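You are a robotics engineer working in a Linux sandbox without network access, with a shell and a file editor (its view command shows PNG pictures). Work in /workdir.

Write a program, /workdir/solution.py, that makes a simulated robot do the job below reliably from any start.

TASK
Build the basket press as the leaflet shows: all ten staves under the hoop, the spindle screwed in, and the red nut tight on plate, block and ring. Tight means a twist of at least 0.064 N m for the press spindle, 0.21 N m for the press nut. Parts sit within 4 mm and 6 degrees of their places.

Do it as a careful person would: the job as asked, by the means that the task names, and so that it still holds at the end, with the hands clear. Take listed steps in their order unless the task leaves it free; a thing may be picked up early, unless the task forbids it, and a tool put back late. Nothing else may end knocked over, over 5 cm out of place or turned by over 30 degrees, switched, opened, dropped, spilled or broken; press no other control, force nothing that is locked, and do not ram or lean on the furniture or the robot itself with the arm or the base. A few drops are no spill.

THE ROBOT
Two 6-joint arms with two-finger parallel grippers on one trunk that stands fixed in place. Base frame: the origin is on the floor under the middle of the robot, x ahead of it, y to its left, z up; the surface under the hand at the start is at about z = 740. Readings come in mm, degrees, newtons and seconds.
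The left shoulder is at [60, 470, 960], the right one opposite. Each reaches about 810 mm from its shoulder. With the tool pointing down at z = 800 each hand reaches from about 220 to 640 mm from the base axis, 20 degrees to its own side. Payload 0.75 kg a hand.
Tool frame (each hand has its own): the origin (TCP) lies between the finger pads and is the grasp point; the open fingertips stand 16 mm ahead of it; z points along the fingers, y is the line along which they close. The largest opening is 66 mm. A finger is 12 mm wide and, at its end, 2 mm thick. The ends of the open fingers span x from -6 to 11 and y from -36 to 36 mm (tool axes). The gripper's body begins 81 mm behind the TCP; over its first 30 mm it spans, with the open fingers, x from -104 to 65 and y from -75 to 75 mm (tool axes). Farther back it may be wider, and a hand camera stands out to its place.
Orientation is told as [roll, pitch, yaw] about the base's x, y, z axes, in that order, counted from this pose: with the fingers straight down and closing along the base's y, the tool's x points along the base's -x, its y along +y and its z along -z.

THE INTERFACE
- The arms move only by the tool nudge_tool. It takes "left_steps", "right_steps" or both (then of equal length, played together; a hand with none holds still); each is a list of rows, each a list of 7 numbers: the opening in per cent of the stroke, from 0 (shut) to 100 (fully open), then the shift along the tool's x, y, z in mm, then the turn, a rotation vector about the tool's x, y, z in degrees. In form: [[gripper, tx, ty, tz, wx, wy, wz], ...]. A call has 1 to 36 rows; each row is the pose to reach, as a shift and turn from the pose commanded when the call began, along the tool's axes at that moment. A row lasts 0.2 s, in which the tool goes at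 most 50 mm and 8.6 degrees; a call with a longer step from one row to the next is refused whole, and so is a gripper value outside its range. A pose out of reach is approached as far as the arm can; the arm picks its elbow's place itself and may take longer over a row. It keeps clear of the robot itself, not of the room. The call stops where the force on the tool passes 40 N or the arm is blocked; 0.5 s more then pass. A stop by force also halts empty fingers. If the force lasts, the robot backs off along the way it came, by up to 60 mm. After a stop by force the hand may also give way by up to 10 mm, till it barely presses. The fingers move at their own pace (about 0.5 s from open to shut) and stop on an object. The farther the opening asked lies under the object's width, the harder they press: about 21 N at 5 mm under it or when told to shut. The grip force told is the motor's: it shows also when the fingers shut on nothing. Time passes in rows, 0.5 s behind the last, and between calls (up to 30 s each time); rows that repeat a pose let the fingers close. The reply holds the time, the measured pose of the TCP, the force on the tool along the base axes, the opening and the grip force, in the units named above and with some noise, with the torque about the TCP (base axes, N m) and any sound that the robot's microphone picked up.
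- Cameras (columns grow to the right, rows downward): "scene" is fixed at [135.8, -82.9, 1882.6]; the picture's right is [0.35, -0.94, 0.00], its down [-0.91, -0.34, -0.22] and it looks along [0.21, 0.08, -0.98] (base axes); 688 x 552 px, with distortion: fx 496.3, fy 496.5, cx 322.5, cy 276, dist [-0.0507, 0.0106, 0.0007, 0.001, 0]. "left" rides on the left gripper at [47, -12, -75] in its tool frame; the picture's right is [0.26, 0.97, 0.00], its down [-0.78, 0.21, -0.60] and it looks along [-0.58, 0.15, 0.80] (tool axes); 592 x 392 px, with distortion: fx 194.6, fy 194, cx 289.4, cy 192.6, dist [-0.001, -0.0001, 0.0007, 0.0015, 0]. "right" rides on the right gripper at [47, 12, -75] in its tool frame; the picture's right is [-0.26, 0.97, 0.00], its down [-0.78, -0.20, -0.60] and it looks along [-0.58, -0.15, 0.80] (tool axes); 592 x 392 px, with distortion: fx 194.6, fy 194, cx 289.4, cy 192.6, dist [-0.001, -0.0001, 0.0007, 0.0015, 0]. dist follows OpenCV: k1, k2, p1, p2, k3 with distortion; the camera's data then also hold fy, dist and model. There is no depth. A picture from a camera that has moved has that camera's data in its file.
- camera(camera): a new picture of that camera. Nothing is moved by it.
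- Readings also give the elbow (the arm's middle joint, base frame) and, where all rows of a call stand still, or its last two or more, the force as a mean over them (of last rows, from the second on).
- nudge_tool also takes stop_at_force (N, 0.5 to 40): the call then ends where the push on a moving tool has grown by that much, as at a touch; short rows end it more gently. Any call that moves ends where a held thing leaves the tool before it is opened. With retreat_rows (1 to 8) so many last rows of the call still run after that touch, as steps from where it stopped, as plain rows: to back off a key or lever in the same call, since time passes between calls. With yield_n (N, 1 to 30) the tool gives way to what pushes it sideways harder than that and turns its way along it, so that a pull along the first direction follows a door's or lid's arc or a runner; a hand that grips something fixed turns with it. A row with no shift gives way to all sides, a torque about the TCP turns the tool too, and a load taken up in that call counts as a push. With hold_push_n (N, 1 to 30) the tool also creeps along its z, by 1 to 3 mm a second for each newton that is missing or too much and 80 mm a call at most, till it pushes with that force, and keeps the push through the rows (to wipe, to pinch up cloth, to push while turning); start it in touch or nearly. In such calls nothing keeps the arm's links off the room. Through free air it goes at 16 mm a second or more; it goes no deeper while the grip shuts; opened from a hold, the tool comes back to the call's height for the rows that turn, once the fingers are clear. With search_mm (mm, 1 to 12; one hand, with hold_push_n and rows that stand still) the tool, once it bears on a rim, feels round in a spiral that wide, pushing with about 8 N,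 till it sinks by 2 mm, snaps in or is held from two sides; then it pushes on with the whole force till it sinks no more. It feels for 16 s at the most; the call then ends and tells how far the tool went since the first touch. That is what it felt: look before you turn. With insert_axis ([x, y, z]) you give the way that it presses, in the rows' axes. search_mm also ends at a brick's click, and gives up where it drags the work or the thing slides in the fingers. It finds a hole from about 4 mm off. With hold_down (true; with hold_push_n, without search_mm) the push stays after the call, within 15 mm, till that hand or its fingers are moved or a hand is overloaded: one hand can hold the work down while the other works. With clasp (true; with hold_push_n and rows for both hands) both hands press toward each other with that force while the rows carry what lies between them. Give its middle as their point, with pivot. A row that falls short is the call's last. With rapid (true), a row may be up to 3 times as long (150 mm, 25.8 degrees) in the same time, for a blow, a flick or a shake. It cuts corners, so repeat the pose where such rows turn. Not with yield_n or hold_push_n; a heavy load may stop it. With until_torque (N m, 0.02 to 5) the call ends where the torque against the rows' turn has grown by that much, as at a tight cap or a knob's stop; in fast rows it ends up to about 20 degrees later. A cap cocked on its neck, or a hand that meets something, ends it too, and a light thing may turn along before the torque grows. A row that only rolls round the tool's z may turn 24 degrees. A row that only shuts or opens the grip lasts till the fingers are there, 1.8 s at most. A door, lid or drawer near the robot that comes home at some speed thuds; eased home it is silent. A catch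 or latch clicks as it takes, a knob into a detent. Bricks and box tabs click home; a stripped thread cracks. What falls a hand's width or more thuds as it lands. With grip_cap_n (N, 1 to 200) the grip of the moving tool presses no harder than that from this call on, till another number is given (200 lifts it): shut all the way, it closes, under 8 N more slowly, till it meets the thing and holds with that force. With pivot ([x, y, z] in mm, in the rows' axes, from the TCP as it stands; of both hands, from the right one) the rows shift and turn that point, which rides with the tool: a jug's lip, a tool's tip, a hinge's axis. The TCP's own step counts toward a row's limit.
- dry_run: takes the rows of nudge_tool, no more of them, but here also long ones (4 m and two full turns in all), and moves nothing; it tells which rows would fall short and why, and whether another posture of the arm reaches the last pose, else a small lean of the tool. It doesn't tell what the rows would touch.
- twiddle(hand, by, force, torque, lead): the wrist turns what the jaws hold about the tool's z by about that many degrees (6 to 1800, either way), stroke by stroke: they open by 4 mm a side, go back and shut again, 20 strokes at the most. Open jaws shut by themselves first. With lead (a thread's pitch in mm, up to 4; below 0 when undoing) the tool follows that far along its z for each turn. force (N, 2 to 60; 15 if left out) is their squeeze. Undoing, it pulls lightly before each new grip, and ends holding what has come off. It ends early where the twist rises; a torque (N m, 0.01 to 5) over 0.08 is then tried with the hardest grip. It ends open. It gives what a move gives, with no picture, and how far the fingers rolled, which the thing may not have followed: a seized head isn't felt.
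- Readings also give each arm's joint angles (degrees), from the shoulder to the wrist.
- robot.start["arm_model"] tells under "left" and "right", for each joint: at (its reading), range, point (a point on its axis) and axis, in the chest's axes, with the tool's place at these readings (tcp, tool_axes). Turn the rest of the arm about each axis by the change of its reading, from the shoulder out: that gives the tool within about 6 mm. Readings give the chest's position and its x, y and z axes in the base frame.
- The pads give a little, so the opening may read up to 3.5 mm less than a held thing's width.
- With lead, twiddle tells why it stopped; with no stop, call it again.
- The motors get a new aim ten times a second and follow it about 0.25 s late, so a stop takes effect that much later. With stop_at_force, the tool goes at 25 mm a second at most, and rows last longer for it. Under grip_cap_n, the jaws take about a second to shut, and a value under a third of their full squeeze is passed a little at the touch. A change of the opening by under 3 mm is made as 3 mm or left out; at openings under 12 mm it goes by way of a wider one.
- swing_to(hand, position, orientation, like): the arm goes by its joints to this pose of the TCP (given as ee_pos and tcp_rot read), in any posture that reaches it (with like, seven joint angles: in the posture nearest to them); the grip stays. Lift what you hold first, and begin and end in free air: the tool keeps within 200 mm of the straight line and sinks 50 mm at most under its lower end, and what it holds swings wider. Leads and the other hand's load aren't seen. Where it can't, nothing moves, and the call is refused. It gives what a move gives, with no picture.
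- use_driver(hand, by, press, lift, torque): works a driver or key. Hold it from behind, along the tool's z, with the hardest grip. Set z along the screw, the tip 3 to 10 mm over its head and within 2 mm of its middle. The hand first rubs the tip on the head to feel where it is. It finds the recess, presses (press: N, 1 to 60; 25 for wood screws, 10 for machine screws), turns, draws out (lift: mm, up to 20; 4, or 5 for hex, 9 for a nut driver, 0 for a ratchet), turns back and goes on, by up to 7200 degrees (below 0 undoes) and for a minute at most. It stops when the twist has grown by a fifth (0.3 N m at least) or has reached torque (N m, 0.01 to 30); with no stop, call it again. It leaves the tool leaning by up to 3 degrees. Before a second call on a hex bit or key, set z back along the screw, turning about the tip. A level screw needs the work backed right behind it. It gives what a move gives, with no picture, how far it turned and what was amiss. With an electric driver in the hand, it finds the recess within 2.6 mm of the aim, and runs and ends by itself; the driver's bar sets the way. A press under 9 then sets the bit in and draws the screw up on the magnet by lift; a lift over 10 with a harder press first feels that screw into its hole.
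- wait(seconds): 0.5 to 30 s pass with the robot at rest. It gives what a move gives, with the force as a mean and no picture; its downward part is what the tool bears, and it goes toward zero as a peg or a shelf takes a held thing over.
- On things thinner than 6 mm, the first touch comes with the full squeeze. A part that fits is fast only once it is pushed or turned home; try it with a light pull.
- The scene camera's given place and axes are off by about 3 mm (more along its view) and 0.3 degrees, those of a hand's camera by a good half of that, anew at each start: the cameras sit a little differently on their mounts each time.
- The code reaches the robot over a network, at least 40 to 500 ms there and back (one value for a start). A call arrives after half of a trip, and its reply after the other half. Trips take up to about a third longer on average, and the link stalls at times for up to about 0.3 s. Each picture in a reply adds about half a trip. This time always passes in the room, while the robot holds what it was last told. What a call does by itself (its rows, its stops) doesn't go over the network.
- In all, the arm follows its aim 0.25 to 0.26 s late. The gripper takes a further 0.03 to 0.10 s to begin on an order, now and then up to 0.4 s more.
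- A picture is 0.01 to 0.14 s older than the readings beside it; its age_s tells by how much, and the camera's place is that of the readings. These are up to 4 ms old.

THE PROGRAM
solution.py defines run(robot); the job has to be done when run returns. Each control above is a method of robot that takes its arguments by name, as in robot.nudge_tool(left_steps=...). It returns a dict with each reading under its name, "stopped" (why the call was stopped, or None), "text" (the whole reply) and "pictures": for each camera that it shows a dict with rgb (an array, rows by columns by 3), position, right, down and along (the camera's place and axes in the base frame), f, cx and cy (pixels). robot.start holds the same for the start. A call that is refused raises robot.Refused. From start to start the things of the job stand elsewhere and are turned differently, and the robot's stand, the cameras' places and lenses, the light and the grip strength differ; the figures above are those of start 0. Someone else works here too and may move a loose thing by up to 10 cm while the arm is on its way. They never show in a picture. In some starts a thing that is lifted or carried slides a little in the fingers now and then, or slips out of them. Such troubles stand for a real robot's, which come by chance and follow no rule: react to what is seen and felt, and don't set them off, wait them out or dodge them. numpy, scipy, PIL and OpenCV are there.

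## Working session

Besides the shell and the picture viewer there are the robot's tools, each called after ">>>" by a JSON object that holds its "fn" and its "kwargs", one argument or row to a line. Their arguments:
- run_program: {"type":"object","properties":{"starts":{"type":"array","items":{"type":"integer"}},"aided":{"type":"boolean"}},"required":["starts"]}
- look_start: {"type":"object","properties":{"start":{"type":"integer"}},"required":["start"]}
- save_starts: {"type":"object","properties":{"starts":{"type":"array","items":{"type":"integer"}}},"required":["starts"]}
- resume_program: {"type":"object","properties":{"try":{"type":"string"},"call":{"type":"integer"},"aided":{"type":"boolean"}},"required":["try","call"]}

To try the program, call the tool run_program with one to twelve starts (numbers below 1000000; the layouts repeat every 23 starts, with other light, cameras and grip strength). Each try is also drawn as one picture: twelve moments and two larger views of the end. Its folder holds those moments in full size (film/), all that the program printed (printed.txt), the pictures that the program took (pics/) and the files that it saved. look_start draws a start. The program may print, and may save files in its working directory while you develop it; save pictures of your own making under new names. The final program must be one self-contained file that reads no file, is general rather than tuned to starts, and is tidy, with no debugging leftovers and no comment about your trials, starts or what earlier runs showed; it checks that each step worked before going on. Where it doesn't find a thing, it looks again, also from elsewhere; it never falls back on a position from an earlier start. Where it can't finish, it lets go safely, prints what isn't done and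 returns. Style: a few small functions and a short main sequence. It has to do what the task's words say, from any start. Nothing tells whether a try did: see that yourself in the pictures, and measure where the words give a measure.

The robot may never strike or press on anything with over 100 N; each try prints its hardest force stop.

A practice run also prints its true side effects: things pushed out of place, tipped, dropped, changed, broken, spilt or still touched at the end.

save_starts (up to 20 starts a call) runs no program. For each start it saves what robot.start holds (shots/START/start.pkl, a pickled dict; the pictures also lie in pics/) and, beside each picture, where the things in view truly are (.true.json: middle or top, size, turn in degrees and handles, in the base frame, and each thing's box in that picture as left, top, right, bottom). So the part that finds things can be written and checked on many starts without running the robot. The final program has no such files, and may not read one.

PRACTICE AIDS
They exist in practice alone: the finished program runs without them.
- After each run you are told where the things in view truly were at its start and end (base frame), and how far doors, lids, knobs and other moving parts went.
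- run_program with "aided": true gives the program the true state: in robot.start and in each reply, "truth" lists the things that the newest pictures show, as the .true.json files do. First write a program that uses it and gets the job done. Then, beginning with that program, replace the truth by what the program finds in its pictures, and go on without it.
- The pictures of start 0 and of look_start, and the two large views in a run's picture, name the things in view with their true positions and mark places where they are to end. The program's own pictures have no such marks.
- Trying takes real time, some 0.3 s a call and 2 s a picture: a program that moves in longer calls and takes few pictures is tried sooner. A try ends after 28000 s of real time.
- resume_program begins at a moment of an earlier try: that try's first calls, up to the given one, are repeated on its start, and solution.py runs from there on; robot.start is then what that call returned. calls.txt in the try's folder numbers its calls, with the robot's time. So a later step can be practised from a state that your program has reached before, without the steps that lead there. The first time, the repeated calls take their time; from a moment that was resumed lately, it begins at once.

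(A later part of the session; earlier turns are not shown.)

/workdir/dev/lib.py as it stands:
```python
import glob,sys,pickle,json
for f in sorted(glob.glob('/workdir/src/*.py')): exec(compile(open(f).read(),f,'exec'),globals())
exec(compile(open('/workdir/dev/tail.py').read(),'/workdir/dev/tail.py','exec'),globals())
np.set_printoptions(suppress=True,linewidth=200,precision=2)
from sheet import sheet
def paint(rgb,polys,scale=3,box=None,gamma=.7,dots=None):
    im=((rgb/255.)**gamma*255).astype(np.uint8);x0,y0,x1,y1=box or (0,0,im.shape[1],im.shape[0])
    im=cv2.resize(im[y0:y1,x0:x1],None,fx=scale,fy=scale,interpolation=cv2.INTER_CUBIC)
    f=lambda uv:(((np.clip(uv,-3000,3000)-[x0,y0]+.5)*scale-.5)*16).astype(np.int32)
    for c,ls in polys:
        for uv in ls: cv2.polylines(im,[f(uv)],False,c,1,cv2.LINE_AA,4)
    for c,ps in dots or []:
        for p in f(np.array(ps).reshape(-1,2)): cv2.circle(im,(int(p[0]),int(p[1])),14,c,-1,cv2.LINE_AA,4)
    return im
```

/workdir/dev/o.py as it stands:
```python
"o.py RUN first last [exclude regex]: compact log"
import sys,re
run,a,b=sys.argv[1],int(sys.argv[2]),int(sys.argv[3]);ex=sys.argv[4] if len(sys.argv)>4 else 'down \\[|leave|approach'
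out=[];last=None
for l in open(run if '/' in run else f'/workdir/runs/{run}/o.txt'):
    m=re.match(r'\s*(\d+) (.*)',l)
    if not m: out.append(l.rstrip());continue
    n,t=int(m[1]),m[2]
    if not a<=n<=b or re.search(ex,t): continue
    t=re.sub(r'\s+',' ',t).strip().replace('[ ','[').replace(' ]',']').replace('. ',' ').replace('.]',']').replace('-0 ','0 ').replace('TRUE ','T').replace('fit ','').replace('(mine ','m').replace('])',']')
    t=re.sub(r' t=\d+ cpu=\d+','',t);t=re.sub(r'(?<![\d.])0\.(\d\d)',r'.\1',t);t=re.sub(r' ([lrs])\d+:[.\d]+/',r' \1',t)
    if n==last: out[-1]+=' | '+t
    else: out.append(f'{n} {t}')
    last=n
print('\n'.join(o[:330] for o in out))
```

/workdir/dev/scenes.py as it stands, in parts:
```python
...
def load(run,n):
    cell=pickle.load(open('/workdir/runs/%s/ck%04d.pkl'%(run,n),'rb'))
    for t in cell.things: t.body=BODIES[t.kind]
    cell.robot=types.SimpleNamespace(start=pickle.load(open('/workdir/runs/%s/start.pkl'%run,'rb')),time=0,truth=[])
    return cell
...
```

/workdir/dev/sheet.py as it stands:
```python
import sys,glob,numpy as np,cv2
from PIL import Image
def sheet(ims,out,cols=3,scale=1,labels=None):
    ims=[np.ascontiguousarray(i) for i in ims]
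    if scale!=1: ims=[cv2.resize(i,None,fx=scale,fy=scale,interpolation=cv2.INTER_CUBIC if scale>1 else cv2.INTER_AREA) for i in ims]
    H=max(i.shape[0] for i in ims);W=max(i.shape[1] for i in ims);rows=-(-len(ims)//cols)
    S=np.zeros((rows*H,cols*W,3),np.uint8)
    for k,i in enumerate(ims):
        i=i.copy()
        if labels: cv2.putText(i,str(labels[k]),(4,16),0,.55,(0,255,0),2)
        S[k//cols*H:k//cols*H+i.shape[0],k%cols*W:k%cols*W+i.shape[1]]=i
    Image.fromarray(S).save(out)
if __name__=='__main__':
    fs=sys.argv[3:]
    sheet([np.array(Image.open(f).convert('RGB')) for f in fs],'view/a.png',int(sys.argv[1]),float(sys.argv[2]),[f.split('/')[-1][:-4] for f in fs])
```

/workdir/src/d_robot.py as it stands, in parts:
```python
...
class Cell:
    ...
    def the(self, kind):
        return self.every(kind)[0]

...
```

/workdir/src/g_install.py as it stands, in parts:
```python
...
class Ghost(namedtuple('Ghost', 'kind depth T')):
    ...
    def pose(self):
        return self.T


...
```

>>> {"fn": "run_program", "kwargs": {
  "starts": [46,48,49,51,52,53,55,56,58,59],
  "aided": false
}}

```text
start 46: the program ran to its end; ended at 2069 s after 991 calls; force stops 0; side effects: none; picture: runs/044_start46/film.png
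truly, at the start (base frame, mm): oak stave middle [404.0, 340.0, 800.0], turned -91.0 degrees; oak stave middle [404.0, 298.0, 800.0], turned -91.0 degrees; oak stave middle [403.0, 256.0, 800.0], turned -91.0 degrees; oak stave middle [403.0, 214.0, 800.0], turned -91.0 degrees; oak stave middle [402.0, 172.0, 800.0], turned -91.0 degrees; oak stave middle [484.0, 340.0, 800.0], turned -91.0 degrees; oak stave middle [484.0, 298.0, 800.0], turned -91.0 degrees; oak stave middle [483.0, 256.0, 800.0], turned -91.0 degrees; oak stave middle [483.0, 214.0, 800.0], turned -91.0 degrees; oak stave middle [482.0, 172.0, 800.0], turned -91.0 degrees; basket hoop middle [598.0, -126.0, 749.0], turned -75.0 degrees; press plate middle [739.0, -366.0, 784.0], turned -80.0 degrees; pressure block middle [306.0, -347.0, 751.0], turned -99.0 degrees; thrust ring middle [333.0, -151.0, 745.0], turned -152.0 degrees; press spindle middle [482.0, -315.0, 819.0], turned -93.0 degrees; press nut middle [407.0, 50.0, 753.0], turned 139.0 degrees
truly, at the end (base frame, mm): oak stave middle [528.0, -19.0, 832.0], turned 162.0 degrees; oak stave middle [563.0, -20.0, 832.0], turned 18.0 degrees; oak stave middle [499.0, 69.0, 832.0], turned 54.0 degrees; oak stave middle [589.0, 68.0, 832.0], turned 126.0 degrees; oak stave middle [602.0, 35.0, 832.0], turned -90.0 degrees; oak stave middle [499.0, 1.0, 832.0], turned 126.0 degrees; oak stave middle [488.0, 36.0, 832.0], turned 90.0 degrees; oak stave middle [591.0, 1.0, 832.0], turned 54.0 degrees; oak stave middle [528.0, 87.0, 832.0], turned -162.0 degrees; oak stave middle [562.0, 87.0, 832.0], turned 162.0 degrees; basket hoop middle [545.0, 36.0, 876.0], turned -73.0 degrees; press plate middle [544.0, 35.0, 826.0], turned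 -10.0 degrees; pressure block middle [545.0, 36.0, 881.0], turned -175.0 degrees; thrust ring middle [546.0, 35.0, 897.0], turned 86.0 degrees; press nut middle [545.0, 35.0, 915.0], turned 66.0 degrees; pressure gauge middle [468.0, 520.0, 790.0], turned -90.0 degrees
The press is built.

start 48: the program ran to its end; ended at 1745 s after 962 calls; force stops 0; side effects: none; picture: runs/044_start48/film.png
truly, at the start (base frame, mm): oak stave middle [505.0, 367.0, 800.0], turned -89.0 degrees; oak stave middle [506.0, 325.0, 800.0], turned -89.0 degrees; oak stave middle [506.0, 283.0, 800.0], turned -89.0 degrees; oak stave middle [507.0, 241.0, 800.0], turned -89.0 degrees; oak stave middle [507.0, 199.0, 800.0], turned -89.0 degrees; oak stave middle [585.0, 368.0, 800.0], turned -89.0 degrees; oak stave middle [586.0, 326.0, 800.0], turned -89.0 degrees; oak stave middle [586.0, 284.0, 800.0], turned -89.0 degrees; oak stave middle [587.0, 242.0, 800.0], turned -89.0 degrees; oak stave middle [587.0, 200.0, 800.0], turned -89.0 degrees; basket hoop middle [454.0, -169.0, 749.0], turned 21.0 degrees; press plate middle [629.0, -130.0, 784.0], turned -97.0 degrees; pressure block middle [697.0, -254.0, 751.0], turned 116.0 degrees; thrust ring middle [368.0, -310.0, 745.0], turned -49.0 degrees; press spindle middle [580.0, -358.0, 819.0], turned -120.0 degrees; press nut middle [361.0, 90.0, 753.0], turned 173.0 degrees
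truly, at the end (base frame, mm): oak stave middle [528.0, -20.0, 832.0], turned 162.0 degrees; oak stave middle [562.0, 88.0, 832.0], turned 162.0 degrees; oak stave middle [589.0, 67.0, 832.0], turned 126.0 degrees; oak stave middle [528.0, 90.0, 832.0], turned -162.0 degrees; oak stave middle [589.0, 3.0, 832.0], turned 54.0 degrees; oak stave middle [563.0, -19.0, 832.0], turned 18.0 degrees; oak stave middle [487.0, 35.0, 832.0], turned -90.0 degrees; oak stave middle [499.0, 1.0, 832.0], turned -54.0 degrees; oak stave middle [499.0, 69.0, 832.0], turned -125.0 degrees; oak stave middle [600.0, 35.0, 832.0], turned -90.0 degrees; basket hoop middle [545.0, 35.0, 876.0], turned 114.0 degrees; press plate middle [545.0, 35.0, 826.0], turned -72.0 degrees; pressure block middle [545.0, 35.0, 881.0], turned 119.0 degrees; thrust ring middle [545.0, 35.0, 897.0], turned -124.0 degrees; press nut middle [545.0, 35.0, 915.0], turned -122.0 degrees; pressure gauge middle [468.0, 520.0, 790.0], turned -90.0 degrees
Trouble with tightening the nut: the nut is not in its place.
Trouble with tightening the nut: neither hand can turn the nut.
Trouble with tightening the nut: neither hand can turn the nut.
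Trouble with tightening the nut: neither hand can turn the nut.
Trouble with tightening the nut: neither hand can turn the nut.
Trouble with tightening the nut: neither hand can turn the nut.
Not done: tightening the nut

start 49: the program ran to its end; ended at 1783 s after 998 calls; force stops 0; side effects: none; picture: runs/044_start49/film.png
truly, at the start (base frame, mm): oak stave middle [528.0, 350.0, 800.0], turned -98.0 degrees; oak stave middle [523.0, 308.0, 800.0], turned -98.0 degrees; oak stave middle [517.0, 267.0, 800.0], turned -98.0 degrees; oak stave middle [511.0, 225.0, 800.0], turned -98.0 degrees; oak stave middle [505.0, 183.0, 800.0], turned -98.0 degrees; oak stave middle [608.0, 339.0, 800.0], turned -98.0 degrees; oak stave middle [602.0, 297.0, 800.0], turned -98.0 degrees; oak stave middle [596.0, 256.0, 800.0], turned -98.0 degrees; oak stave middle [590.0, 214.0, 800.0], turned -98.0 degrees; oak stave middle [585.0, 172.0, 800.0], turned -98.0 degrees; basket hoop middle [366.0, -120.0, 749.0], turned 165.0 degrees; press plate middle [562.0, -127.0, 784.0], turned 68.0 degrees; pressure block middle [710.0, -265.0, 751.0], turned 131.0 degrees; thrust ring middle [491.0, -375.0, 745.0], turned -175.0 degrees; press spindle middle [558.0, -246.0, 819.0], turned -119.0 degrees; press nut middle [410.0, 58.0, 753.0], turned 139.0 degrees
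truly, at the end (base frame, mm): oak stave middle [563.0, -20.0, 832.0], turned 18.0 degrees; oak stave middle [563.0, 89.0, 832.0], turned 162.0 degrees; oak stave middle [591.0, 69.0, 832.0], turned 126.0 degrees; oak stave middle [527.0, 90.0, 832.0], turned -162.0 degrees; oak stave middle [488.0, 35.0, 832.0], turned -89.0 degrees; oak stave middle [592.0, 1.0, 832.0], turned -126.0 degrees; oak stave middle [499.0, 69.0, 832.0], turned -126.0 degrees; oak stave middle [527.0, -20.0, 832.0], turned -18.0 degrees; oak stave middle [498.0, 1.0, 832.0], turned -54.0 degrees; oak stave middle [603.0, 35.0, 832.0], turned -89.0 degrees; basket hoop middle [545.0, 35.0, 876.0], turned 148.0 degrees; press plate middle [544.0, 35.0, 826.0], turned 41.0 degrees; pressure block middle [546.0, 35.0, 881.0], turned 146.0 degrees; thrust ring middle [545.0, 35.0, 897.0], turned 108.0 degrees; press nut middle [545.0, 35.0, 915.0], turned 64.0 degrees; pressure gauge middle [468.0, 520.0, 790.0], turned -90.0 degrees
Trouble with the hoop: the hoop is not where it was.
The press is built.

start 51: the program ran to its end; ended at 2434 s after 1192 calls; force stops 0; side effects: none; picture: runs/044_start51/film.png
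truly, at the start (base frame, mm): oak stave middle [502.0, 328.0, 800.0], turned -82.0 degrees; oak stave middle [508.0, 286.0, 800.0], turned -82.0 degrees; oak stave middle [514.0, 245.0, 800.0], turned -82.0 degrees; oak stave middle [520.0, 203.0, 800.0], turned -82.0 degrees; oak stave middle [525.0, 162.0, 800.0], turned -82.0 degrees; oak stave middle [581.0, 339.0, 800.0], turned -82.0 degrees; oak stave middle [587.0, 298.0, 800.0], turned -82.0 degrees; oak stave middle [593.0, 256.0, 800.0], turned -82.0 degrees; oak stave middle [599.0, 214.0, 800.0], turned -82.0 degrees; oak stave middle [605.0, 173.0, 800.0], turned -82.0 degrees; basket hoop middle [370.0, -87.0, 749.0], turned -19.0 degrees; press plate middle [667.0, -125.0, 784.0], turned -102.0 degrees; pressure block middle [433.0, -253.0, 751.0], turned 73.0 degrees; thrust ring middle [415.0, -359.0, 745.0], turned -57.0 degrees; press spindle middle [567.0, -266.0, 819.0], turned -99.0 degrees; press nut middle [714.0, 250.0, 753.0], turned -60.0 degrees
truly, at the end (base frame, mm): oak stave middle [612.0, 37.0, 832.0], turned 162.0 degrees; oak stave middle [649.0, -15.0, 832.0], turned -90.0 degrees; oak stave middle [639.0, -47.0, 832.0], turned -126.0 degrees; oak stave middle [613.0, -70.0, 832.0], turned -162.0 degrees; oak stave middle [577.0, -70.0, 832.0], turned -18.0 degrees; oak stave middle [548.0, 19.0, 832.0], turned -126.0 degrees; oak stave middle [537.0, -15.0, 832.0], turned -90.0 degrees; oak stave middle [639.0, 17.0, 832.0], turned -54.0 degrees; oak stave middle [548.0, -49.0, 832.0], turned -54.0 degrees; oak stave middle [578.0, 37.0, 832.0], turned -162.0 degrees; basket hoop middle [594.0, -15.0, 876.0], turned 64.0 degrees; press plate middle [595.0, -15.0,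 826.0], turned -115.0 degrees; pressure block middle [595.0, -15.0, 881.0], turned 179.0 degrees; thrust ring middle [594.0, -15.0, 897.0], turned -124.0 degrees; press nut middle [595.0, -15.0, 915.0], turned 106.0 degrees; pressure gauge middle [518.0, 470.0, 790.0], turned -90.0 degrees
The press is built.

start 52: the program ran to its end; ended at 2271 s after 1221 calls; force stops 0; side effects: none; picture: runs/044_start52/film.png
truly, at the start (base frame, mm): oak stave middle [578.0, 418.0, 800.0], turned -112.0 degrees; oak stave middle [562.0, 379.0, 800.0], turned -112.0 degrees; oak stave middle [546.0, 340.0, 800.0], turned -112.0 degrees; oak stave middle [531.0, 301.0, 800.0], turned -112.0 degrees; oak stave middle [515.0, 262.0, 800.0], turned -112.0 degrees; oak stave middle [652.0, 389.0, 800.0], turned -112.0 degrees; oak stave middle [636.0, 350.0, 800.0], turned -112.0 degrees; oak stave middle [621.0, 311.0, 800.0], turned -112.0 degrees; oak stave middle [605.0, 272.0, 800.0], turned -112.0 degrees; oak stave middle [589.0, 233.0, 800.0], turned -112.0 degrees; basket hoop middle [363.0, 8.0, 749.0], turned 80.0 degrees; press plate middle [583.0, -101.0, 784.0], turned -105.0 degrees; pressure block middle [434.0, -311.0, 751.0], turned -60.0 degrees; thrust ring middle [526.0, -234.0, 745.0], turned -64.0 degrees; press spindle middle [579.0, -318.0, 819.0], turned -121.0 degrees; press nut middle [412.0, 213.0, 753.0], turned -21.0 degrees
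truly, at the end (base frame, mm): oak stave middle [527.0, 90.0, 832.0], turned 18.0 degrees; oak stave middle [590.0, 67.0, 832.0], turned -54.0 degrees; oak stave middle [563.0, 90.0, 832.0], turned -19.0 degrees; oak stave middle [589.0, 3.0, 832.0], turned -126.0 degrees; oak stave middle [498.0, 69.0, 832.0], turned -126.0 degrees; oak stave middle [603.0, 35.0, 832.0], turned -90.0 degrees; oak stave middle [527.0, -20.0, 832.0], turned 163.0 degrees; oak stave middle [488.0, 35.0, 832.0], turned 90.0 degrees; oak stave middle [498.0, 1.0, 832.0], turned -54.0 degrees; oak stave middle [562.0, -19.0, 832.0], turned -161.0 degrees; basket hoop middle [545.0, 35.0, 876.0], turned 73.0 degrees; press plate middle [545.0, 35.0, 826.0], turned -114.0 degrees; pressure block middle [545.0, 35.0, 881.0], turned 45.0 degrees; thrust ring middle [545.0, 35.0, 897.0], turned 25.0 degrees; press nut middle [545.0, 35.0, 915.0], turned -143.0 degrees; pressure gauge middle [468.0, 520.0, 790.0], turned -90.0 degrees
Trouble with the other five staves: the stave does not go into its place.
The press is built.

start 53: the program ran to its end; ended at 2093 s after 999 calls; force stops 1, the hardest at 40 N; side effects: none; picture: runs/044_start53/film.png
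truly, at the start (base frame, mm): oak stave middle [493.0, 403.0, 800.0], turned -88.0 degrees; oak stave middle [495.0, 361.0, 800.0], turned -88.0 degrees; oak stave middle [496.0, 319.0, 800.0], turned -88.0 degrees; oak stave middle [497.0, 277.0, 800.0], turned -88.0 degrees; oak stave middle [499.0, 235.0, 800.0], turned -88.0 degrees; oak stave middle [573.0, 405.0, 800.0], turned -88.0 degrees; oak stave middle [575.0, 363.0, 800.0], turned -88.0 degrees; oak stave middle [576.0, 321.0, 800.0], turned -88.0 degrees; oak stave middle [577.0, 279.0, 800.0], turned -88.0 degrees; oak stave middle [579.0, 237.0, 800.0], turned -88.0 degrees; basket hoop middle [348.0, -131.0, 749.0], turned -174.0 degrees; press plate middle [587.0, -79.0, 784.0], turned 80.0 degrees; pressure block middle [498.0, -213.0, 751.0], turned -59.0 degrees; thrust ring middle [314.0, -266.0, 745.0], turned -2.0 degrees; press spindle middle [640.0, -307.0, 819.0], turned -57.0 degrees; press nut middle [347.0, 124.0, 753.0], turned -109.0 degrees
truly, at the end (base frame, mm): oak stave middle [527.0, -20.0, 832.0], turned 163.0 degrees; oak stave middle [563.0, -19.0, 832.0], turned 18.0 degrees; oak stave middle [563.0, 90.0, 832.0], turned 162.0 degrees; oak stave middle [592.0, 68.0, 832.0], turned 126.0 degrees; oak stave middle [528.0, 89.0, 832.0], turned -162.0 degrees; oak stave middle [498.0, 68.0, 832.0], turned -126.0 degrees; oak stave middle [592.0, 1.0, 832.0], turned 54.0 degrees; oak stave middle [488.0, 35.0, 832.0], turned 90.0 degrees; oak stave middle [499.0, 1.0, 832.0], turned -54.0 degrees; oak stave middle [602.0, 35.0, 832.0], turned -90.0 degrees; basket hoop middle [546.0, 35.0, 876.0], turned -178.0 degrees; press plate middle [546.0, 34.0, 826.0], turned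 78.0 degrees; pressure block middle [546.0, 35.0, 881.0], turned 63.0 degrees; thrust ring middle [546.0, 35.0, 897.0], turned 121.0 degrees; press nut middle [545.0, 35.0, 915.0], turned 23.0 degrees; pressure gauge middle [468.0, 520.0, 790.0], turned -90.0 degrees
Trouble with starting the nut: stopped in row 2 (left hand): the force on the tool passed its limit at 40 N (the readings are from after the stop); the commanded pose is now the measured one.
The press is built.

start 55: the program ran to its end; ended at 1990 s after 1010 calls; force stops 0; side effects: none; picture: runs/044_start55/film.png
truly, at the start (base frame, mm): oak stave middle [559.0, 413.0, 800.0], turned -100.0 degrees; oak stave middle [552.0, 371.0, 800.0], turned -100.0 degrees; oak stave middle [544.0, 330.0, 800.0], turned -100.0 degrees; oak stave middle [537.0, 289.0, 800.0], turned -100.0 degrees; oak stave middle [530.0, 247.0, 800.0], turned -100.0 degrees; oak stave middle [638.0, 399.0, 800.0], turned -100.0 degrees; oak stave middle [631.0, 358.0, 800.0], turned -100.0 degrees; oak stave middle [623.0, 316.0, 800.0], turned -100.0 degrees; oak stave middle [616.0, 275.0, 800.0], turned -100.0 degrees; oak stave middle [609.0, 233.0, 800.0], turned -100.0 degrees; basket hoop middle [317.0, -43.0, 749.0], turned 76.0 degrees; press plate middle [577.0, -118.0, 784.0], turned 110.0 degrees; pressure block middle [632.0, -423.0, 751.0], turned 170.0 degrees; thrust ring middle [525.0, -258.0, 745.0], turned 130.0 degrees; press spindle middle [682.0, -234.0, 819.0], turned -102.0 degrees; press nut middle [318.0, 161.0, 753.0], turned -3.0 degrees
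truly, at the end (base frame, mm): oak stave middle [602.0, 36.0, 832.0], turned 90.0 degrees; oak stave middle [591.0, 69.0, 832.0], turned -54.0 degrees; oak stave middle [562.0, 88.0, 832.0], turned 162.0 degrees; oak stave middle [528.0, 87.0, 832.0], turned -162.0 degrees; oak stave middle [498.0, 69.0, 832.0], turned -126.0 degrees; oak stave middle [589.0, 3.0, 832.0], turned 54.0 degrees; oak stave middle [562.0, -20.0, 832.0], turned 18.0 degrees; oak stave middle [487.0, 35.0, 832.0], turned -90.0 degrees; oak stave middle [499.0, 1.0, 832.0], turned -54.0 degrees; oak stave middle [528.0, -17.0, 832.0], turned -18.0 degrees; basket hoop middle [546.0, 34.0, 876.0], turned -178.0 degrees; press plate middle [545.0, 36.0, 826.0], turned 66.0 degrees; pressure block middle [545.0, 36.0, 881.0], turned -98.0 degrees; thrust ring middle [545.0, 36.0, 897.0], turned 76.0 degrees; press nut middle [545.0, 35.0, 915.0], turned -123.0 degrees; pressure gauge middle [468.0, 520.0, 790.0], turned -90.0 degrees
Trouble with the hoop: the hoop slipped from the fingers.
The press is built.

start 56: the program ran to its end; ended at 1521 s after 591 calls; force stops 0; side effects: none; picture: runs/044_start56/film.png
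truly, at the start (base frame, mm): oak stave middle [520.0, 455.0, 800.0], turned -104.0 degrees; oak stave middle [510.0, 415.0, 800.0], turned -104.0 degrees; oak stave middle [499.0, 374.0, 800.0], turned -104.0 degrees; oak stave middle [489.0, 333.0, 800.0], turned -104.0 degrees; oak stave middle [479.0, 292.0, 800.0], turned -104.0 degrees; oak stave middle [597.0, 436.0, 800.0], turned -104.0 degrees; oak stave middle [587.0, 395.0, 800.0], turned -104.0 degrees; oak stave middle [577.0, 354.0, 800.0], turned -104.0 degrees; oak stave middle [567.0, 314.0, 800.0], turned -104.0 degrees; oak stave middle [557.0, 273.0, 800.0], turned -104.0 degrees; basket hoop middle [433.0, -112.0, 749.0], turned -7.0 degrees; press plate middle [603.0, -6.0, 784.0], turned 117.0 degrees; pressure block middle [630.0, -131.0, 751.0], turned -19.0 degrees; thrust ring middle [620.0, -286.0, 745.0], turned -144.0 degrees; press spindle middle [525.0, -250.0, 819.0], turned -103.0 degrees; press nut middle [308.0, 137.0, 753.0], turned -170.0 degrees
truly, at the end (base frame, mm): oak stave middle [603.0, 135.0, 832.0], turned -89.0 degrees; oak stave middle [563.0, 80.0, 832.0], turned 18.0 degrees; oak stave middle [527.0, 80.0, 832.0], turned -18.0 degrees; oak stave middle [488.0, 135.0, 832.0], turned 90.0 degrees; oak stave middle [499.0, 101.0, 832.0], turned 126.0 degrees; oak stave middle [592.0, 169.0, 832.0], turned -54.0 degrees; oak stave middle [589.0, 102.0, 832.0], turned -126.0 degrees; oak stave middle [499.0, 169.0, 832.0], turned -126.0 degrees; oak stave middle [527.0, 190.0, 832.0], turned 18.0 degrees; oak stave middle [563.0, 190.0, 832.0], turned 162.0 degrees; basket hoop middle [544.0, 134.0, 876.0], turned -48.0 degrees; press plate middle [603.0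, -6.0, 784.0], turned 117.0 degrees; pressure block middle [630.0, -131.0, 751.0], turned -19.0 degrees; thrust ring middle [620.0, -286.0, 745.0], turned -144.0 degrees; press spindle middle [338.0, -206.0, 747.0], turned 46.0 degrees; press nut middle [308.0, 137.0, 753.0], turned -170.0 degrees
Trouble with starting the spindle: no free way for the right arm.
Trouble with starting the spindle: neither hand can bring the spindle to its place.
Trouble with starting the spindle: neither hand can bring the spindle to its place.
Trouble with starting the spindle: neither hand can bring the spindle to its place.
Trouble with starting the spindle: neither hand can bring the spindle to its place.
Trouble with starting the spindle: neither hand can bring the spindle to its place.
Not done: starting the spindle, screwing the spindle in, the plate, the block, the ring, starting the nut, tightening the nut

start 58: the program ran to its end; ended at 2107 s after 1097 calls; force stops 1, the hardest at 40 N; side effects: none; picture: runs/044_start58/film.png
truly, at the start (base frame, mm): oak stave middle [484.0, 328.0, 800.0], turned -89.0 degrees; oak stave middle [485.0, 286.0, 800.0], turned -89.0 degrees; oak stave middle [486.0, 244.0, 800.0], turned -89.0 degrees; oak stave middle [487.0, 203.0, 800.0], turned -89.0 degrees; oak stave middle [488.0, 161.0, 800.0], turned -89.0 degrees; oak stave middle [564.0, 331.0, 800.0], turned -89.0 degrees; oak stave middle [565.0, 289.0, 800.0], turned -89.0 degrees; oak stave middle [566.0, 247.0, 800.0], turned -89.0 degrees; oak stave middle [567.0, 205.0, 800.0], turned -89.0 degrees; oak stave middle [568.0, 163.0, 800.0], turned -89.0 degrees; basket hoop middle [320.0, -113.0, 749.0], turned -176.0 degrees; press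 plate middle [552.0, -146.0, 784.0], turned 179.0 degrees; pressure block middle [688.0, -343.0, 751.0], turned -124.0 degrees; thrust ring middle [541.0, -275.0, 745.0], turned 160.0 degrees; press spindle middle [447.0, -353.0, 819.0], turned -94.0 degrees; press nut middle [368.0, 256.0, 753.0], turned 110.0 degrees
truly, at the end (base frame, mm): oak stave middle [499.0, 18.0, 832.0], turned -126.0 degrees; oak stave middle [603.0, -14.0, 832.0], turned 90.0 degrees; oak stave middle [487.0, -15.0, 832.0], turned 90.0 degrees; oak stave middle [527.0, -70.0, 832.0], turned -18.0 degrees; oak stave middle [499.0, -48.0, 832.0], turned 126.0 degrees; oak stave middle [527.0, 40.0, 832.0], turned 18.0 degrees; oak stave middle [590.0, -48.0, 832.0], turned -126.0 degrees; oak stave middle [592.0, 19.0, 832.0], turned -54.0 degrees; oak stave middle [563.0, 40.0, 832.0], turned -18.0 degrees; basket hoop middle [545.0, -13.0, 876.0], turned 51.0 degrees; press plate middle [545.0, -14.0, 826.0], turned 166.0 degrees; pressure block middle [544.0, -15.0, 881.0], turned -111.0 degrees; thrust ring middle [546.0, -15.0, 897.0], turned -119.0 degrees; press spindle middle [545.0, -15.0, 845.0], turned 163.0 degrees; press nut middle [545.0, -15.0, 915.0], turned 4.0 degrees; pressure gauge middle [468.0, 470.0, 790.0], turned -90.0 degrees
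Trouble with starting the nut: stopped in row 3 (left hand): the force on the tool passed its limit at 40 N (the readings are from after the stop); the commanded pose is now the measured one.
The press is built.

start 59: the program ran to its end; ended at 2082 s after 1061 calls; force stops 1, the hardest at 40 N; side effects: none; picture: runs/044_start59/film.png
truly, at the start (base frame, mm): oak stave middle [544.0, 390.0, 800.0], turned -97.0 degrees; oak stave middle [538.0, 348.0, 800.0], turned -97.0 degrees; oak stave middle [533.0, 307.0, 800.0], turned -97.0 degrees; oak stave middle [527.0, 265.0, 800.0], turned -97.0 degrees; oak stave middle [522.0, 223.0, 800.0], turned -97.0 degrees; oak stave middle [623.0, 380.0, 800.0], turned -97.0 degrees; oak stave middle [618.0, 338.0, 800.0], turned -97.0 degrees; oak stave middle [612.0, 296.0, 800.0], turned -97.0 degrees; oak stave middle [607.0, 255.0, 800.0], turned -97.0 degrees; oak stave middle [601.0, 213.0, 800.0], turned -97.0 degrees; basket hoop middle [396.0, -144.0, 749.0], turned -137.0 degrees; press plate middle [587.0, -142.0, 784.0], turned -71.0 degrees; pressure block middle [730.0, -329.0, 751.0], turned -62.0 degrees; thrust ring middle [409.0, -326.0, 745.0], turned 97.0 degrees; press spindle middle [514.0, -343.0, 819.0], turned -115.0 degrees; press nut middle [402.0, 143.0, 753.0], turned -129.0 degrees
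truly, at the end (base frame, mm): oak stave middle [563.0, 89.0, 832.0], turned 162.0 degrees; oak stave middle [589.0, 67.0, 832.0], turned 126.0 degrees; oak stave middle [528.0, 87.0, 832.0], turned -162.0 degrees; oak stave middle [500.0, 67.0, 832.0], turned -126.0 degrees; oak stave middle [599.0, 35.0, 832.0], turned -90.0 degrees; oak stave middle [487.0, 35.0, 832.0], turned -90.0 degrees; oak stave middle [589.0, 3.0, 832.0], turned -126.0 degrees; oak stave middle [562.0, -17.0, 832.0], turned -162.0 degrees; oak stave middle [527.0, -20.0, 832.0], turned -18.0 degrees; oak stave middle [498.0, 1.0, 832.0], turned -54.0 degrees; basket hoop middle [542.0, 34.0, 876.0], turned -12.0 degrees; press plate middle [545.0, 35.0, 826.0], turned -97.0 degrees; pressure block middle [545.0, 35.0, 881.0], turned -28.0 degrees; thrust ring middle [546.0, 35.0, 897.0], turned 21.0 degrees; press nut middle [545.0, 35.0, 915.0], turned -157.0 degrees; pressure gauge middle [468.0, 520.0, 790.0], turned -90.0 degrees
Trouble with the hoop: the hoop is not in its place.
Trouble with the hoop: stopped in row 10 (left hand): the force on the tool passed its limit at 40 N (the readings are from after the stop); the commanded pose is now the measured one.
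The press is built.
```

```bash
cd /workdir; for s in 48 56 53 58; do echo == $s; n=$(grep -m1 TROUBLE runs/044_start$s/o.txt | awk '{print $1}'); python3 dev/o.py 044_start$s $((n-14)) $((n+3)) 'down \[|push' | cut -c1-250; done
```

```text
== 48
959 base 16 .54* .54 .56 l302 | guess nut .42* .46 | nut 1 .42* .45 .47 l33 | placed [0 0 0 0 0 -0] | TROUBLE the nut is not in its place
960 TROUBLE neither hand can turn the nut | TROUBLE neither hand can turn the nut | TROUBLE neither hand can turn the nut | TROUBLE neither hand can turn the nut | TROUBLE neither hand can turn the nut
962 END
== 56
448 spindle 1 .79* r47 | in hand [-2.4 0.4 -0.6 -0.1 -0.2 0.2]
450 plan spindle L0/w13/t20/z136/d0 to seat
451 approach left [-3.9 17 46.9]
453 base 18 .76* l282 | spindle 1 .46* .53 .66* l33
455 base 18 .76* l254 | spindle 1 .67* .86* l44
459 gripped 13.2 miss [-0.2 -0.3 -0.1] [0.2 2.3 -0.1]
460 leave right [-0.1 -33.7 12.5]
461 TROUBLE no free way for the right arm | leave left [9.6 34.1 6.3]
463 leave right [-0.1 -33.7 12.6]
== 53
837 nut 1 .81* l65 | in hand [-1 0.1 -1.1 0 -1 0.2] | approach left [0 0 12]
839 base 16 .66* .68 l330 | nut 1 .73* l65
844 base 16 .62* .62 l327 r223 | nut 1 .74* l65 | nut 1 .20* r10 | align [-0.2 -1 -1.6 -0.1 0.2 -0.3]
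850 REPLY nudge_tool stopped in row 2 (left hand): the force on the tool passed its limit at 40 N (the readings are from after the stop); the commanded pose is now the measured one [] | TROUBLE stopped in row 2 (left hand): the force on the tool pass
851 leave left [0 0 36]
== 58
943 base 16 .76* l329 r218 | nut 1 .70* .72 l56 | nut 1 .44* r13 | align [-1.2 -1.5 -5.4 -0.5 0.4 -0.3]
948 base 16 .79* l324 r224 | nut 1 .75* l56 | nut 1 .44* r13 | align [-1.1 -1.1 0.1 0.1 0.8 -0.6]
956 REPLY nudge_tool stopped in row 3 (left hand): the force on the tool passed its limit at 40 N (the readings are from after the stop); the commanded pose is now the measured one [] | TROUBLE stopped in row 3 (left hand): the force on the tool pass
957 leave left [0 0 36]
```

```bash
cd /workdir; python3 dev/o.py 044_start48 915 958 'down \[|leave' | cut -c1-200 | tail -12;  python3 dev/o.py 044_start56 436 600 'down \[|base 1[0-9]|fit base' | cut -c1-220 | head -22; python3 dev/o.py 044_start53 844 862 'xxx' | cut -c1-200; python3 dev/o.py 044_start58 948 968 'xxx' | cut -c1-200
```

```text
946 push 210 lag 16 10.1 net 4.7
947 push 195 lag 31 7.0 net 4.7
948 push 195 lag 27 10.5 net 5.3
949 push 195 lag 21 10.9 net 6.2
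950 push 195 lag 17 10.3 net 6.2
951 push 180 lag 36 -0.9 net 6.2
952 push 180 lag 36 6.6 net 6.2
953 push 180 lag 34 11.3 net 6.6
954 push 180 lag 30 12.4 net 8.0
955 push 180 lag 26 11.9 net 8.1
956 push 180 lag 24 12.5 net 8.9
957 push 180 lag 21 13.3 net 10.1
437 holder 2 .72* r114
439 holder 2 .78* r141
445 gripped 13.2 miss [-1.2 0.2 -0.6] [-0.2 0 0.8]
446 leave right [0 0 36]
448 spindle 1 .79* r47 | in hand [-2.4 0.4 -0.6 -0.1 -0.2 0.2]
450 plan spindle L0/w13/t20/z136/d0 to seat
451 approach left [-3.9 17 46.9]
453 spindle 1 .46* .53 .66* l33
455 spindle 1 .67* .86* l44
459 gripped 13.2 miss [-0.2 -0.3 -0.1] [0.2 2.3 -0.1]
460 leave right [-0.1 -33.7 12.5]
461 TROUBLE no free way for the right arm | leave left [9.6 34.1 6.3]
463 leave right [-0.1 -33.7 12.6]
467 spindle 1 .84* r51 | shown [-2.3 0.1 1.8 -0.1 4.1 0]
469 approach left [0 0 12]
498 guess spindle .59* .63 .59 .58 .17 .16 .58 .64 .21 .22 .09 .09 | searched .59 None [479.5 -64.8 746.8] [1 0 -0]
515 guess spindle .62* .61 .60 .53 | searched .62 None [477.9 -63.1 746.6] [1 0 0] | shove right [477.9 -63.1 746.6] [493.9 -46.5 760.4] [0.1 0.1 -1] [-135.9 -141.2 0]
517 approach right [0 0 50]
520 spindle 1 .66* .64 r83
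522 spindle 1 .77* r115
527 shoved [1.4 1.6 -1.3] [2.7 2.6 -0.5]
528 leave right [11 10.5 32.6]
844 base 16 .62* .62 l327 r223 | nut 1 .74* l65 | nut 1 .20* r10 | align [-0.2 -1 -1.6 -0.1 0.2 -0.3]
848 down [-0.1 0.3 5.6] 0.0 [5.2 -4.4 -1.1]
849 down [0.8 -0.1 1.3] 0.7 [7.9 -6.1 1.9]
850 REPLY nudge_tool stopped in row 2 (left hand): the force on the tool passed its limit at 40 N (the readings are from after the stop); the commanded pose is now the measured one [] | TROUBLE stoppe
851 leave left [0 0 36]
859 base 19 .60* .65 r197
862 base 19 .53* .59 .56 r728
948 base 16 .79* l324 r224 | nut 1 .75* l56 | nut 1 .44* r13 | align [-1.1 -1.1 0.1 0.1 0.8 -0.6]
952 down [-0.2 -0.2 13.7] 0.0 [1.7 -2.1 -2]
953 down [-1.5 1 5.5] 0.0 [3.1 -3.3 -0.8]
954 down [-0.4 0.1 3.6] 3.1 [2.9 -2.3 0.4]
955 down [-0.1 -0.2 2.7] 6.8 [-1.9 3.5 -0.2]
956 REPLY nudge_tool stopped in row 3 (left hand): the force on the tool passed its limit at 40 N (the readings are from after the stop); the commanded pose is now the measured one [] | TROUBLE stoppe
957 leave left [0 0 36]
965 base 19 .67* .69 l584
967 base 19 .72* .70 l719
```

```bash
cd /workdir; cat dev/rd.py | head -12 | cut -c1-200; python3 dev/rd.py 044_start53 848 851 | cut -c1-220; python3 dev/rd.py 044_start58 954 957 | cut -c1-220; grep -h "pulled" runs/044_start*/o.txt | cut -c1-70 | awk '{printf "%s;", $0} END {print ""}' | sed 's/  */ /g'; grep -h "guess nut" runs/044_start48/o.txt | cut -c1-80 | sed 's/  */ /g' | tr '\n' ';'
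```

```text
"rd.py RUN first last [name]: readings and the truth of the nearest thing"
import sys,pickle,numpy as np
log=pickle.load(open(f'/workdir/runs/{sys.argv[1]}/log.pkl','rb'));a,b=map(int,sys.argv[2:4]);nm=sys.argv[4] if len(sys.argv)>4 else ''
for n,name,k,r in log:
    if a<=n<=b and name!='camera' and 'refused' not in r:
        s='left' if 'left_steps' in k else 'right';rows=k.get(s+'_steps',[]);p=np.array(r[s+'_ee_pos'])
        T=[t for t in r.get('truth') or [] if nm in t['name']];t=min(T,key=lambda t:np.linalg.norm(p-t['centre'])) if T else None
        print(n,s[0],len(rows),'t%.0f'%r['time'],p.round().astype(int).tolist(),'w',r[s+'_gripper_width'],'g',r[s+'_finger_force'],'F',np.round(r[s+'_contact_force']).astype(int).tolist(),t and (t['na
848 l 3 t1778 [544, 41, 939] w 28.2 g 32.9 F [5, -4, -1] None 
849 l 3 t1779 [545, 40, 935] w 28.2 g 33.0 F [8, -6, 2] None 
850 l 2 t1780 [546, 40, 933] w 28.2 g 32.8 F [4, -5, -1] None stopped in row 2 (left hand): the force on the tool passed i
851 l 3 t1782 [546, 40, 933] w 38.1 g 0.0 F [4, -4, 0] None 
954 l 3 t1829 [553, 0, 932] w 28.1 g 32.0 F [3, -2, 0] None 
955 l 3 t1830 [553, 0, 931] w 28.1 g 32.3 F [-2, 4, 0] None 
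956 l 3 t1832 [555, -1, 930] w 28.1 g 31.8 F [2, -2, 0] None stopped in row 3 (left hand): the force on the tool passed i
957 l 3 t1833 [554, -1, 929] w 38.2 g 0.2 F [1, 0, 0] None 
 592 pulled [-1.6 2.3 2.6] [ 7.7 -7. -16.3] ; 856 pulled [-0.5 0.1 0.7] [ 1.8 -4.1 -15.7] ; 575 pulled [-2.1 -0.6 2.5] [ 8.1 4.5 -14.5] ; 834 pulled [-0.9 0.2 0.9] [ 6.8 -7.1 -17. ] ; 595 pulled [-2.7 -0.2 1.4] [ 7.4 4.3 -12.8] ; 858 pulled [-0.5 0.2 0.5] [ 2.4 -4.7 -14.4] ; 706 pulled [-1.1 -0.3 1. ] [ 5.1 0.3 -11.4] ;1062 pulled [-3.1 -0.8 3.5] [ 5.7 2.9 -17.4] ; 822 pulled [-1.1 1.3 2.1] [ 5.1 -7.4 -16.1] ;1081 pulled [-0.4 0. 0.6] [ 2. -3.4 -13.8] ; 593 pulled [-1.6 2.7 3.3] [ 6. -6.7 -17. ] ; 642 pulled [-0.3 -0.8 0.3] [ 6.5 1.1 -10.8] ; 884 pulled [-0.4 0.1 0.9] [ 3.8 -6.1 -17.4] ; 678 pulled [-0.4 -0.1 0.5] [ 1.2 -2. -11.2] ; 584 pulled [-2.8 -0.5 17.1] [-2.6 -5.3 -1.9] ; 607 pulled [-2.7 -1.5 16.9] [-4.3 -5.8 -1.8] ; 624 pulled [-1.5 -1.9 18.6] [-4.6 -6.5 -1.5] ; 644 pulled [-1.3 -0.5 0.7] [ 11.6 9. -13.2] ; 916 pulled [-1.4 0.8 1.4] [ 8.8 -11.8 -23.2] ;
 839 guess nut 0.52* 0.60*; 844 guess nut 0.85*; 849 guess nut 0.89*; 854 guess nut 0.79*; 859 guess nut 0.87*; 864 guess nut 0.88*; 869 guess nut 0.89*; 874 guess nut 0.85*; 879 guess nut 0.88*; 884 guess nut 0.87*; 889 guess nut 0.84*; 906 guess nut 0.86*; 923 guess nut 0.85*; 940 guess nut 0.81*; 959 guess nut 0.42* 0.46;
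```

```bash
cd /workdir; python3 dev/o.py 044_start56 468 480 'xxx' | cut -c1-300; python3 dev/o.py 044_start56 529 600 'down \[|base 1[0-9]|fit base' | cut -c1-200 | head; echo; n=$(grep -m1 TROUBLE runs/044_start59/o.txt | awk '{print $1}'); python3 dev/o.py 044_start59 $((n-22)) $((n+60)) 'down \[|leave|approach' | cut -c1-210 | head -30
```

```text
469 approach left [0 0 12]
471 down [-2.9 -1.5 28.1] 0.3 [-2.7 2.8 -0.4]
472 down [-0.9 -4.2 25.7] 3.0 [-0.2 0.9 -0.6]
473 down [-0.4 -5 21.8] 1.1 [0.5 0.2 1.1]
474 down [-0.9 -4.6 15.7] 0.0 [-0.8 0.3 0.8]
475 down [1.9 -9 12.3] 8.6 [0.3 1.9 6.2]
476 down [7.6 -15.1 11.5] 19.8 [0 0.1 12.7]
534 spindle 1 .52* .54 .52 r62
554 guess spindle .57* .58 .57 .58 .55 .61 .65* .54 .47 .49 .11 .11 | searched .65 None [355.9 -204.8 747] [0 1 0]
574 guess spindle .66* .61 .57 .55 .55 .59 .59 .60 .40 .58 .07 .07 | searched .66 None [347.5 -196.5 746.7] [1 0 0] | TROUBLE neither hand can bring the spindle to its place
577 spindle 1 .62* .63 r62 | TROUBLE neither hand can bring the spindle to its place
581 spindle 1 .58* .52 r60 | TROUBLE neither hand can bring the spindle to its place
585 spindle 1 .60* .60 r62 | TROUBLE neither hand can bring the spindle to its place
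589 spindle 1 .59* .58 r62 | TROUBLE neither hand can bring the spindle to its place
591 END

483 base 11 .51* .53 .52 r230 l249 | hoop 1 .78* r80 | hoop 1 .70* l100 | align [-4.5 -2.5 -9.9 0 1.4 0.6]
487 base 11 .49* .52 .55 r247 l256 | hoop 1 .81* r80 | hoop 1 .71* l103 | align [0.2 0.4 1.5 0.2 1.8 0.3]
494 wiggled [1.2 -3.5 2.9 -0.6 -0.3 0.3] [4.7 3.6 1.3]
496 base 11 .49* .57* r178 l209 | hoop 1 .80* r81 | hoop 1 .65* l103 | height 4.2 owed 0.0
503 base 11 .59* .60 r258 l209 | guess hoop .37* .67* | placed [-1.6 4.7 -3.9 -0.1 0.1 -0] | TROUBLE the hoop is not in its place
508 hoop 1 .80* l138 | plan hoop L7/w16/t20/z21/d2 to seat
511 base 12 .81* l294
513 base 12 .76* l292
518 gripped 15.4 miss [0.1 -0.2 0.6] [-0.2 0.8 -0.5]
521 hoop 1 .81* l58 | in hand [-1.3 -0.1 0.8 0.2 1.2 -0.4]
522 REPLY nudge_tool stopped in row 10 (left hand): the force on the tool passed its limit at 40 N (the readings are from after the stop); the commanded pose is now the measured one [] | TROUBLE stopped in row 
530 base 19 .56* .52 r391
533 base 19 .63* .65 r607
535 base 19 .48* .50 .53 r648
539 base 19 .53* .51 .52 l902
541 base 19 .45* .46 .47 l477
543 base 19 .51* .53 .52 l722
544 guess hoop .73* | searched .73 base [534.5 34.5 875.7] [0 0 1] | STEP ['centring the hoop'] | STEP ['starting the spindle'] | plan spindle R6/w13/t50/z136/d0 to seat
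548 base 17 .55* .53 .61 r125 | holder 2 .79* r62
550 base 17 .51* .50 .58 r101 | holder 2 .79* r66
554 gripped 12.6 miss [-0.2 -0.3 -0.2] [0.3 -0.3 -0.4]
557 spindle 1 .90* r45 | in hand [1.3 0.2 0.5 0.5 0.6 -0.6]
562 base 18 .60* .61 r599 l344 | spindle 1 .65* .61 l49 | shown [-0.2 0 1.2 1.2 1.2 -1.5]
```

```bash
cd /workdir; export OMP_NUM_THREADS=1 OPENBLAS_NUM_THREADS=1; python3 dev/rd.py 044_start59 518 524 | cut -c1-160; cat > /tmp/q.py <<'EOF'
import sys;sys.path.insert(0,'/workdir/dev')
from scenes import *
for run in sys.argv[1:]:
  out=[]
  for f in sorted(glob.glob('/workdir/runs/%s/ck*.pkl'%run))[1::2]:
    c=load(run,int(f[-8:-4]));T=c.the('base').pose();out.append('%d:%.0f,%.0f,%.0f'%(int(f[-8:-4]),*T[:3,3]))
  print(run[-2:],*out)
EOF
python3 /tmp/q.py 044_start59 044_start58; grep "fit base" runs/044_start59/o.txt | awk 'NR%9==0 {printf "%s:%s ", $1,$5}'; echo;  grep "fit base" runs/044_start58/o.txt | awk 'NR%9==0 {printf "%s:%s ", $1,$5}'; OUT=460 python3 dev/replay.py 044_start59 all 486 487 503 513 560 561 | tail -2
```

```text
518 l 3 t1046 [576, 78, 893] w 15.4 g 32.9 F [3, -2, 0] None 
519 l 10 t1049 [575, 81, 922] w 15.4 g 32.8 F [-5, 4, -4] None 
520 l 3 t1050 [574, 82, 951] w 15.4 g 32.9 F [-6, 6, -5] None 
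522 l 10 t1054 [552, 86, 896] w 15.4 g 33.1 F [-6, 5, -2] None stopped in row 10 (left hand): the force on the tool passed 
523 l 3 t1055 [553, 86, 899] w 25.3 g 0.1 F [-6, 6, -1] None 
524 l 3 t1057 [543, 88, 926] w 25.3 g 0.1 F [0, -1, -2] None 
59 46:534,37,740 116:534,37,740 178:534,37,740 284:534,37,740 390:534,36,740 453:534,36,740 522:535,36,740 649:535,36,741 805:535,36,741 878:535,37,741 1058:535,36,741
58 43:553,-15,740 169:553,-15,740 248:553,-15,740 376:553,-15,740 515:553,-16,740 598:553,-16,740 683:553,-16,740 835:553,-16,740 923:553,-16,740 977:554,-16,740
60:0.16* 134:0.85* 197:0.85* 262:0.79* 329:0.77* 381:0.82* 450:0.66* 511:0.81* 550:0.51* 616:0.68* 782:0.64* 859:0.64* 921:0.67* 966:0.68* 
60:0.94* 131:0.82* 208:0.82* 289:0.81* 356:0.85* 427:0.89* 498:0.82* 580:0.86* 637:0.85* 802:0.84* 881:0.62* 938:0.82* 982:0.81* 1027:0.78* Trouble with the hoop: the hoop is not in its place.
Trouble with the hoop: stopped in row 10 (left hand): the force on the tool passed its limit at 40 N (the readings are from after the stop); the commanded pose is now the measured one.
```

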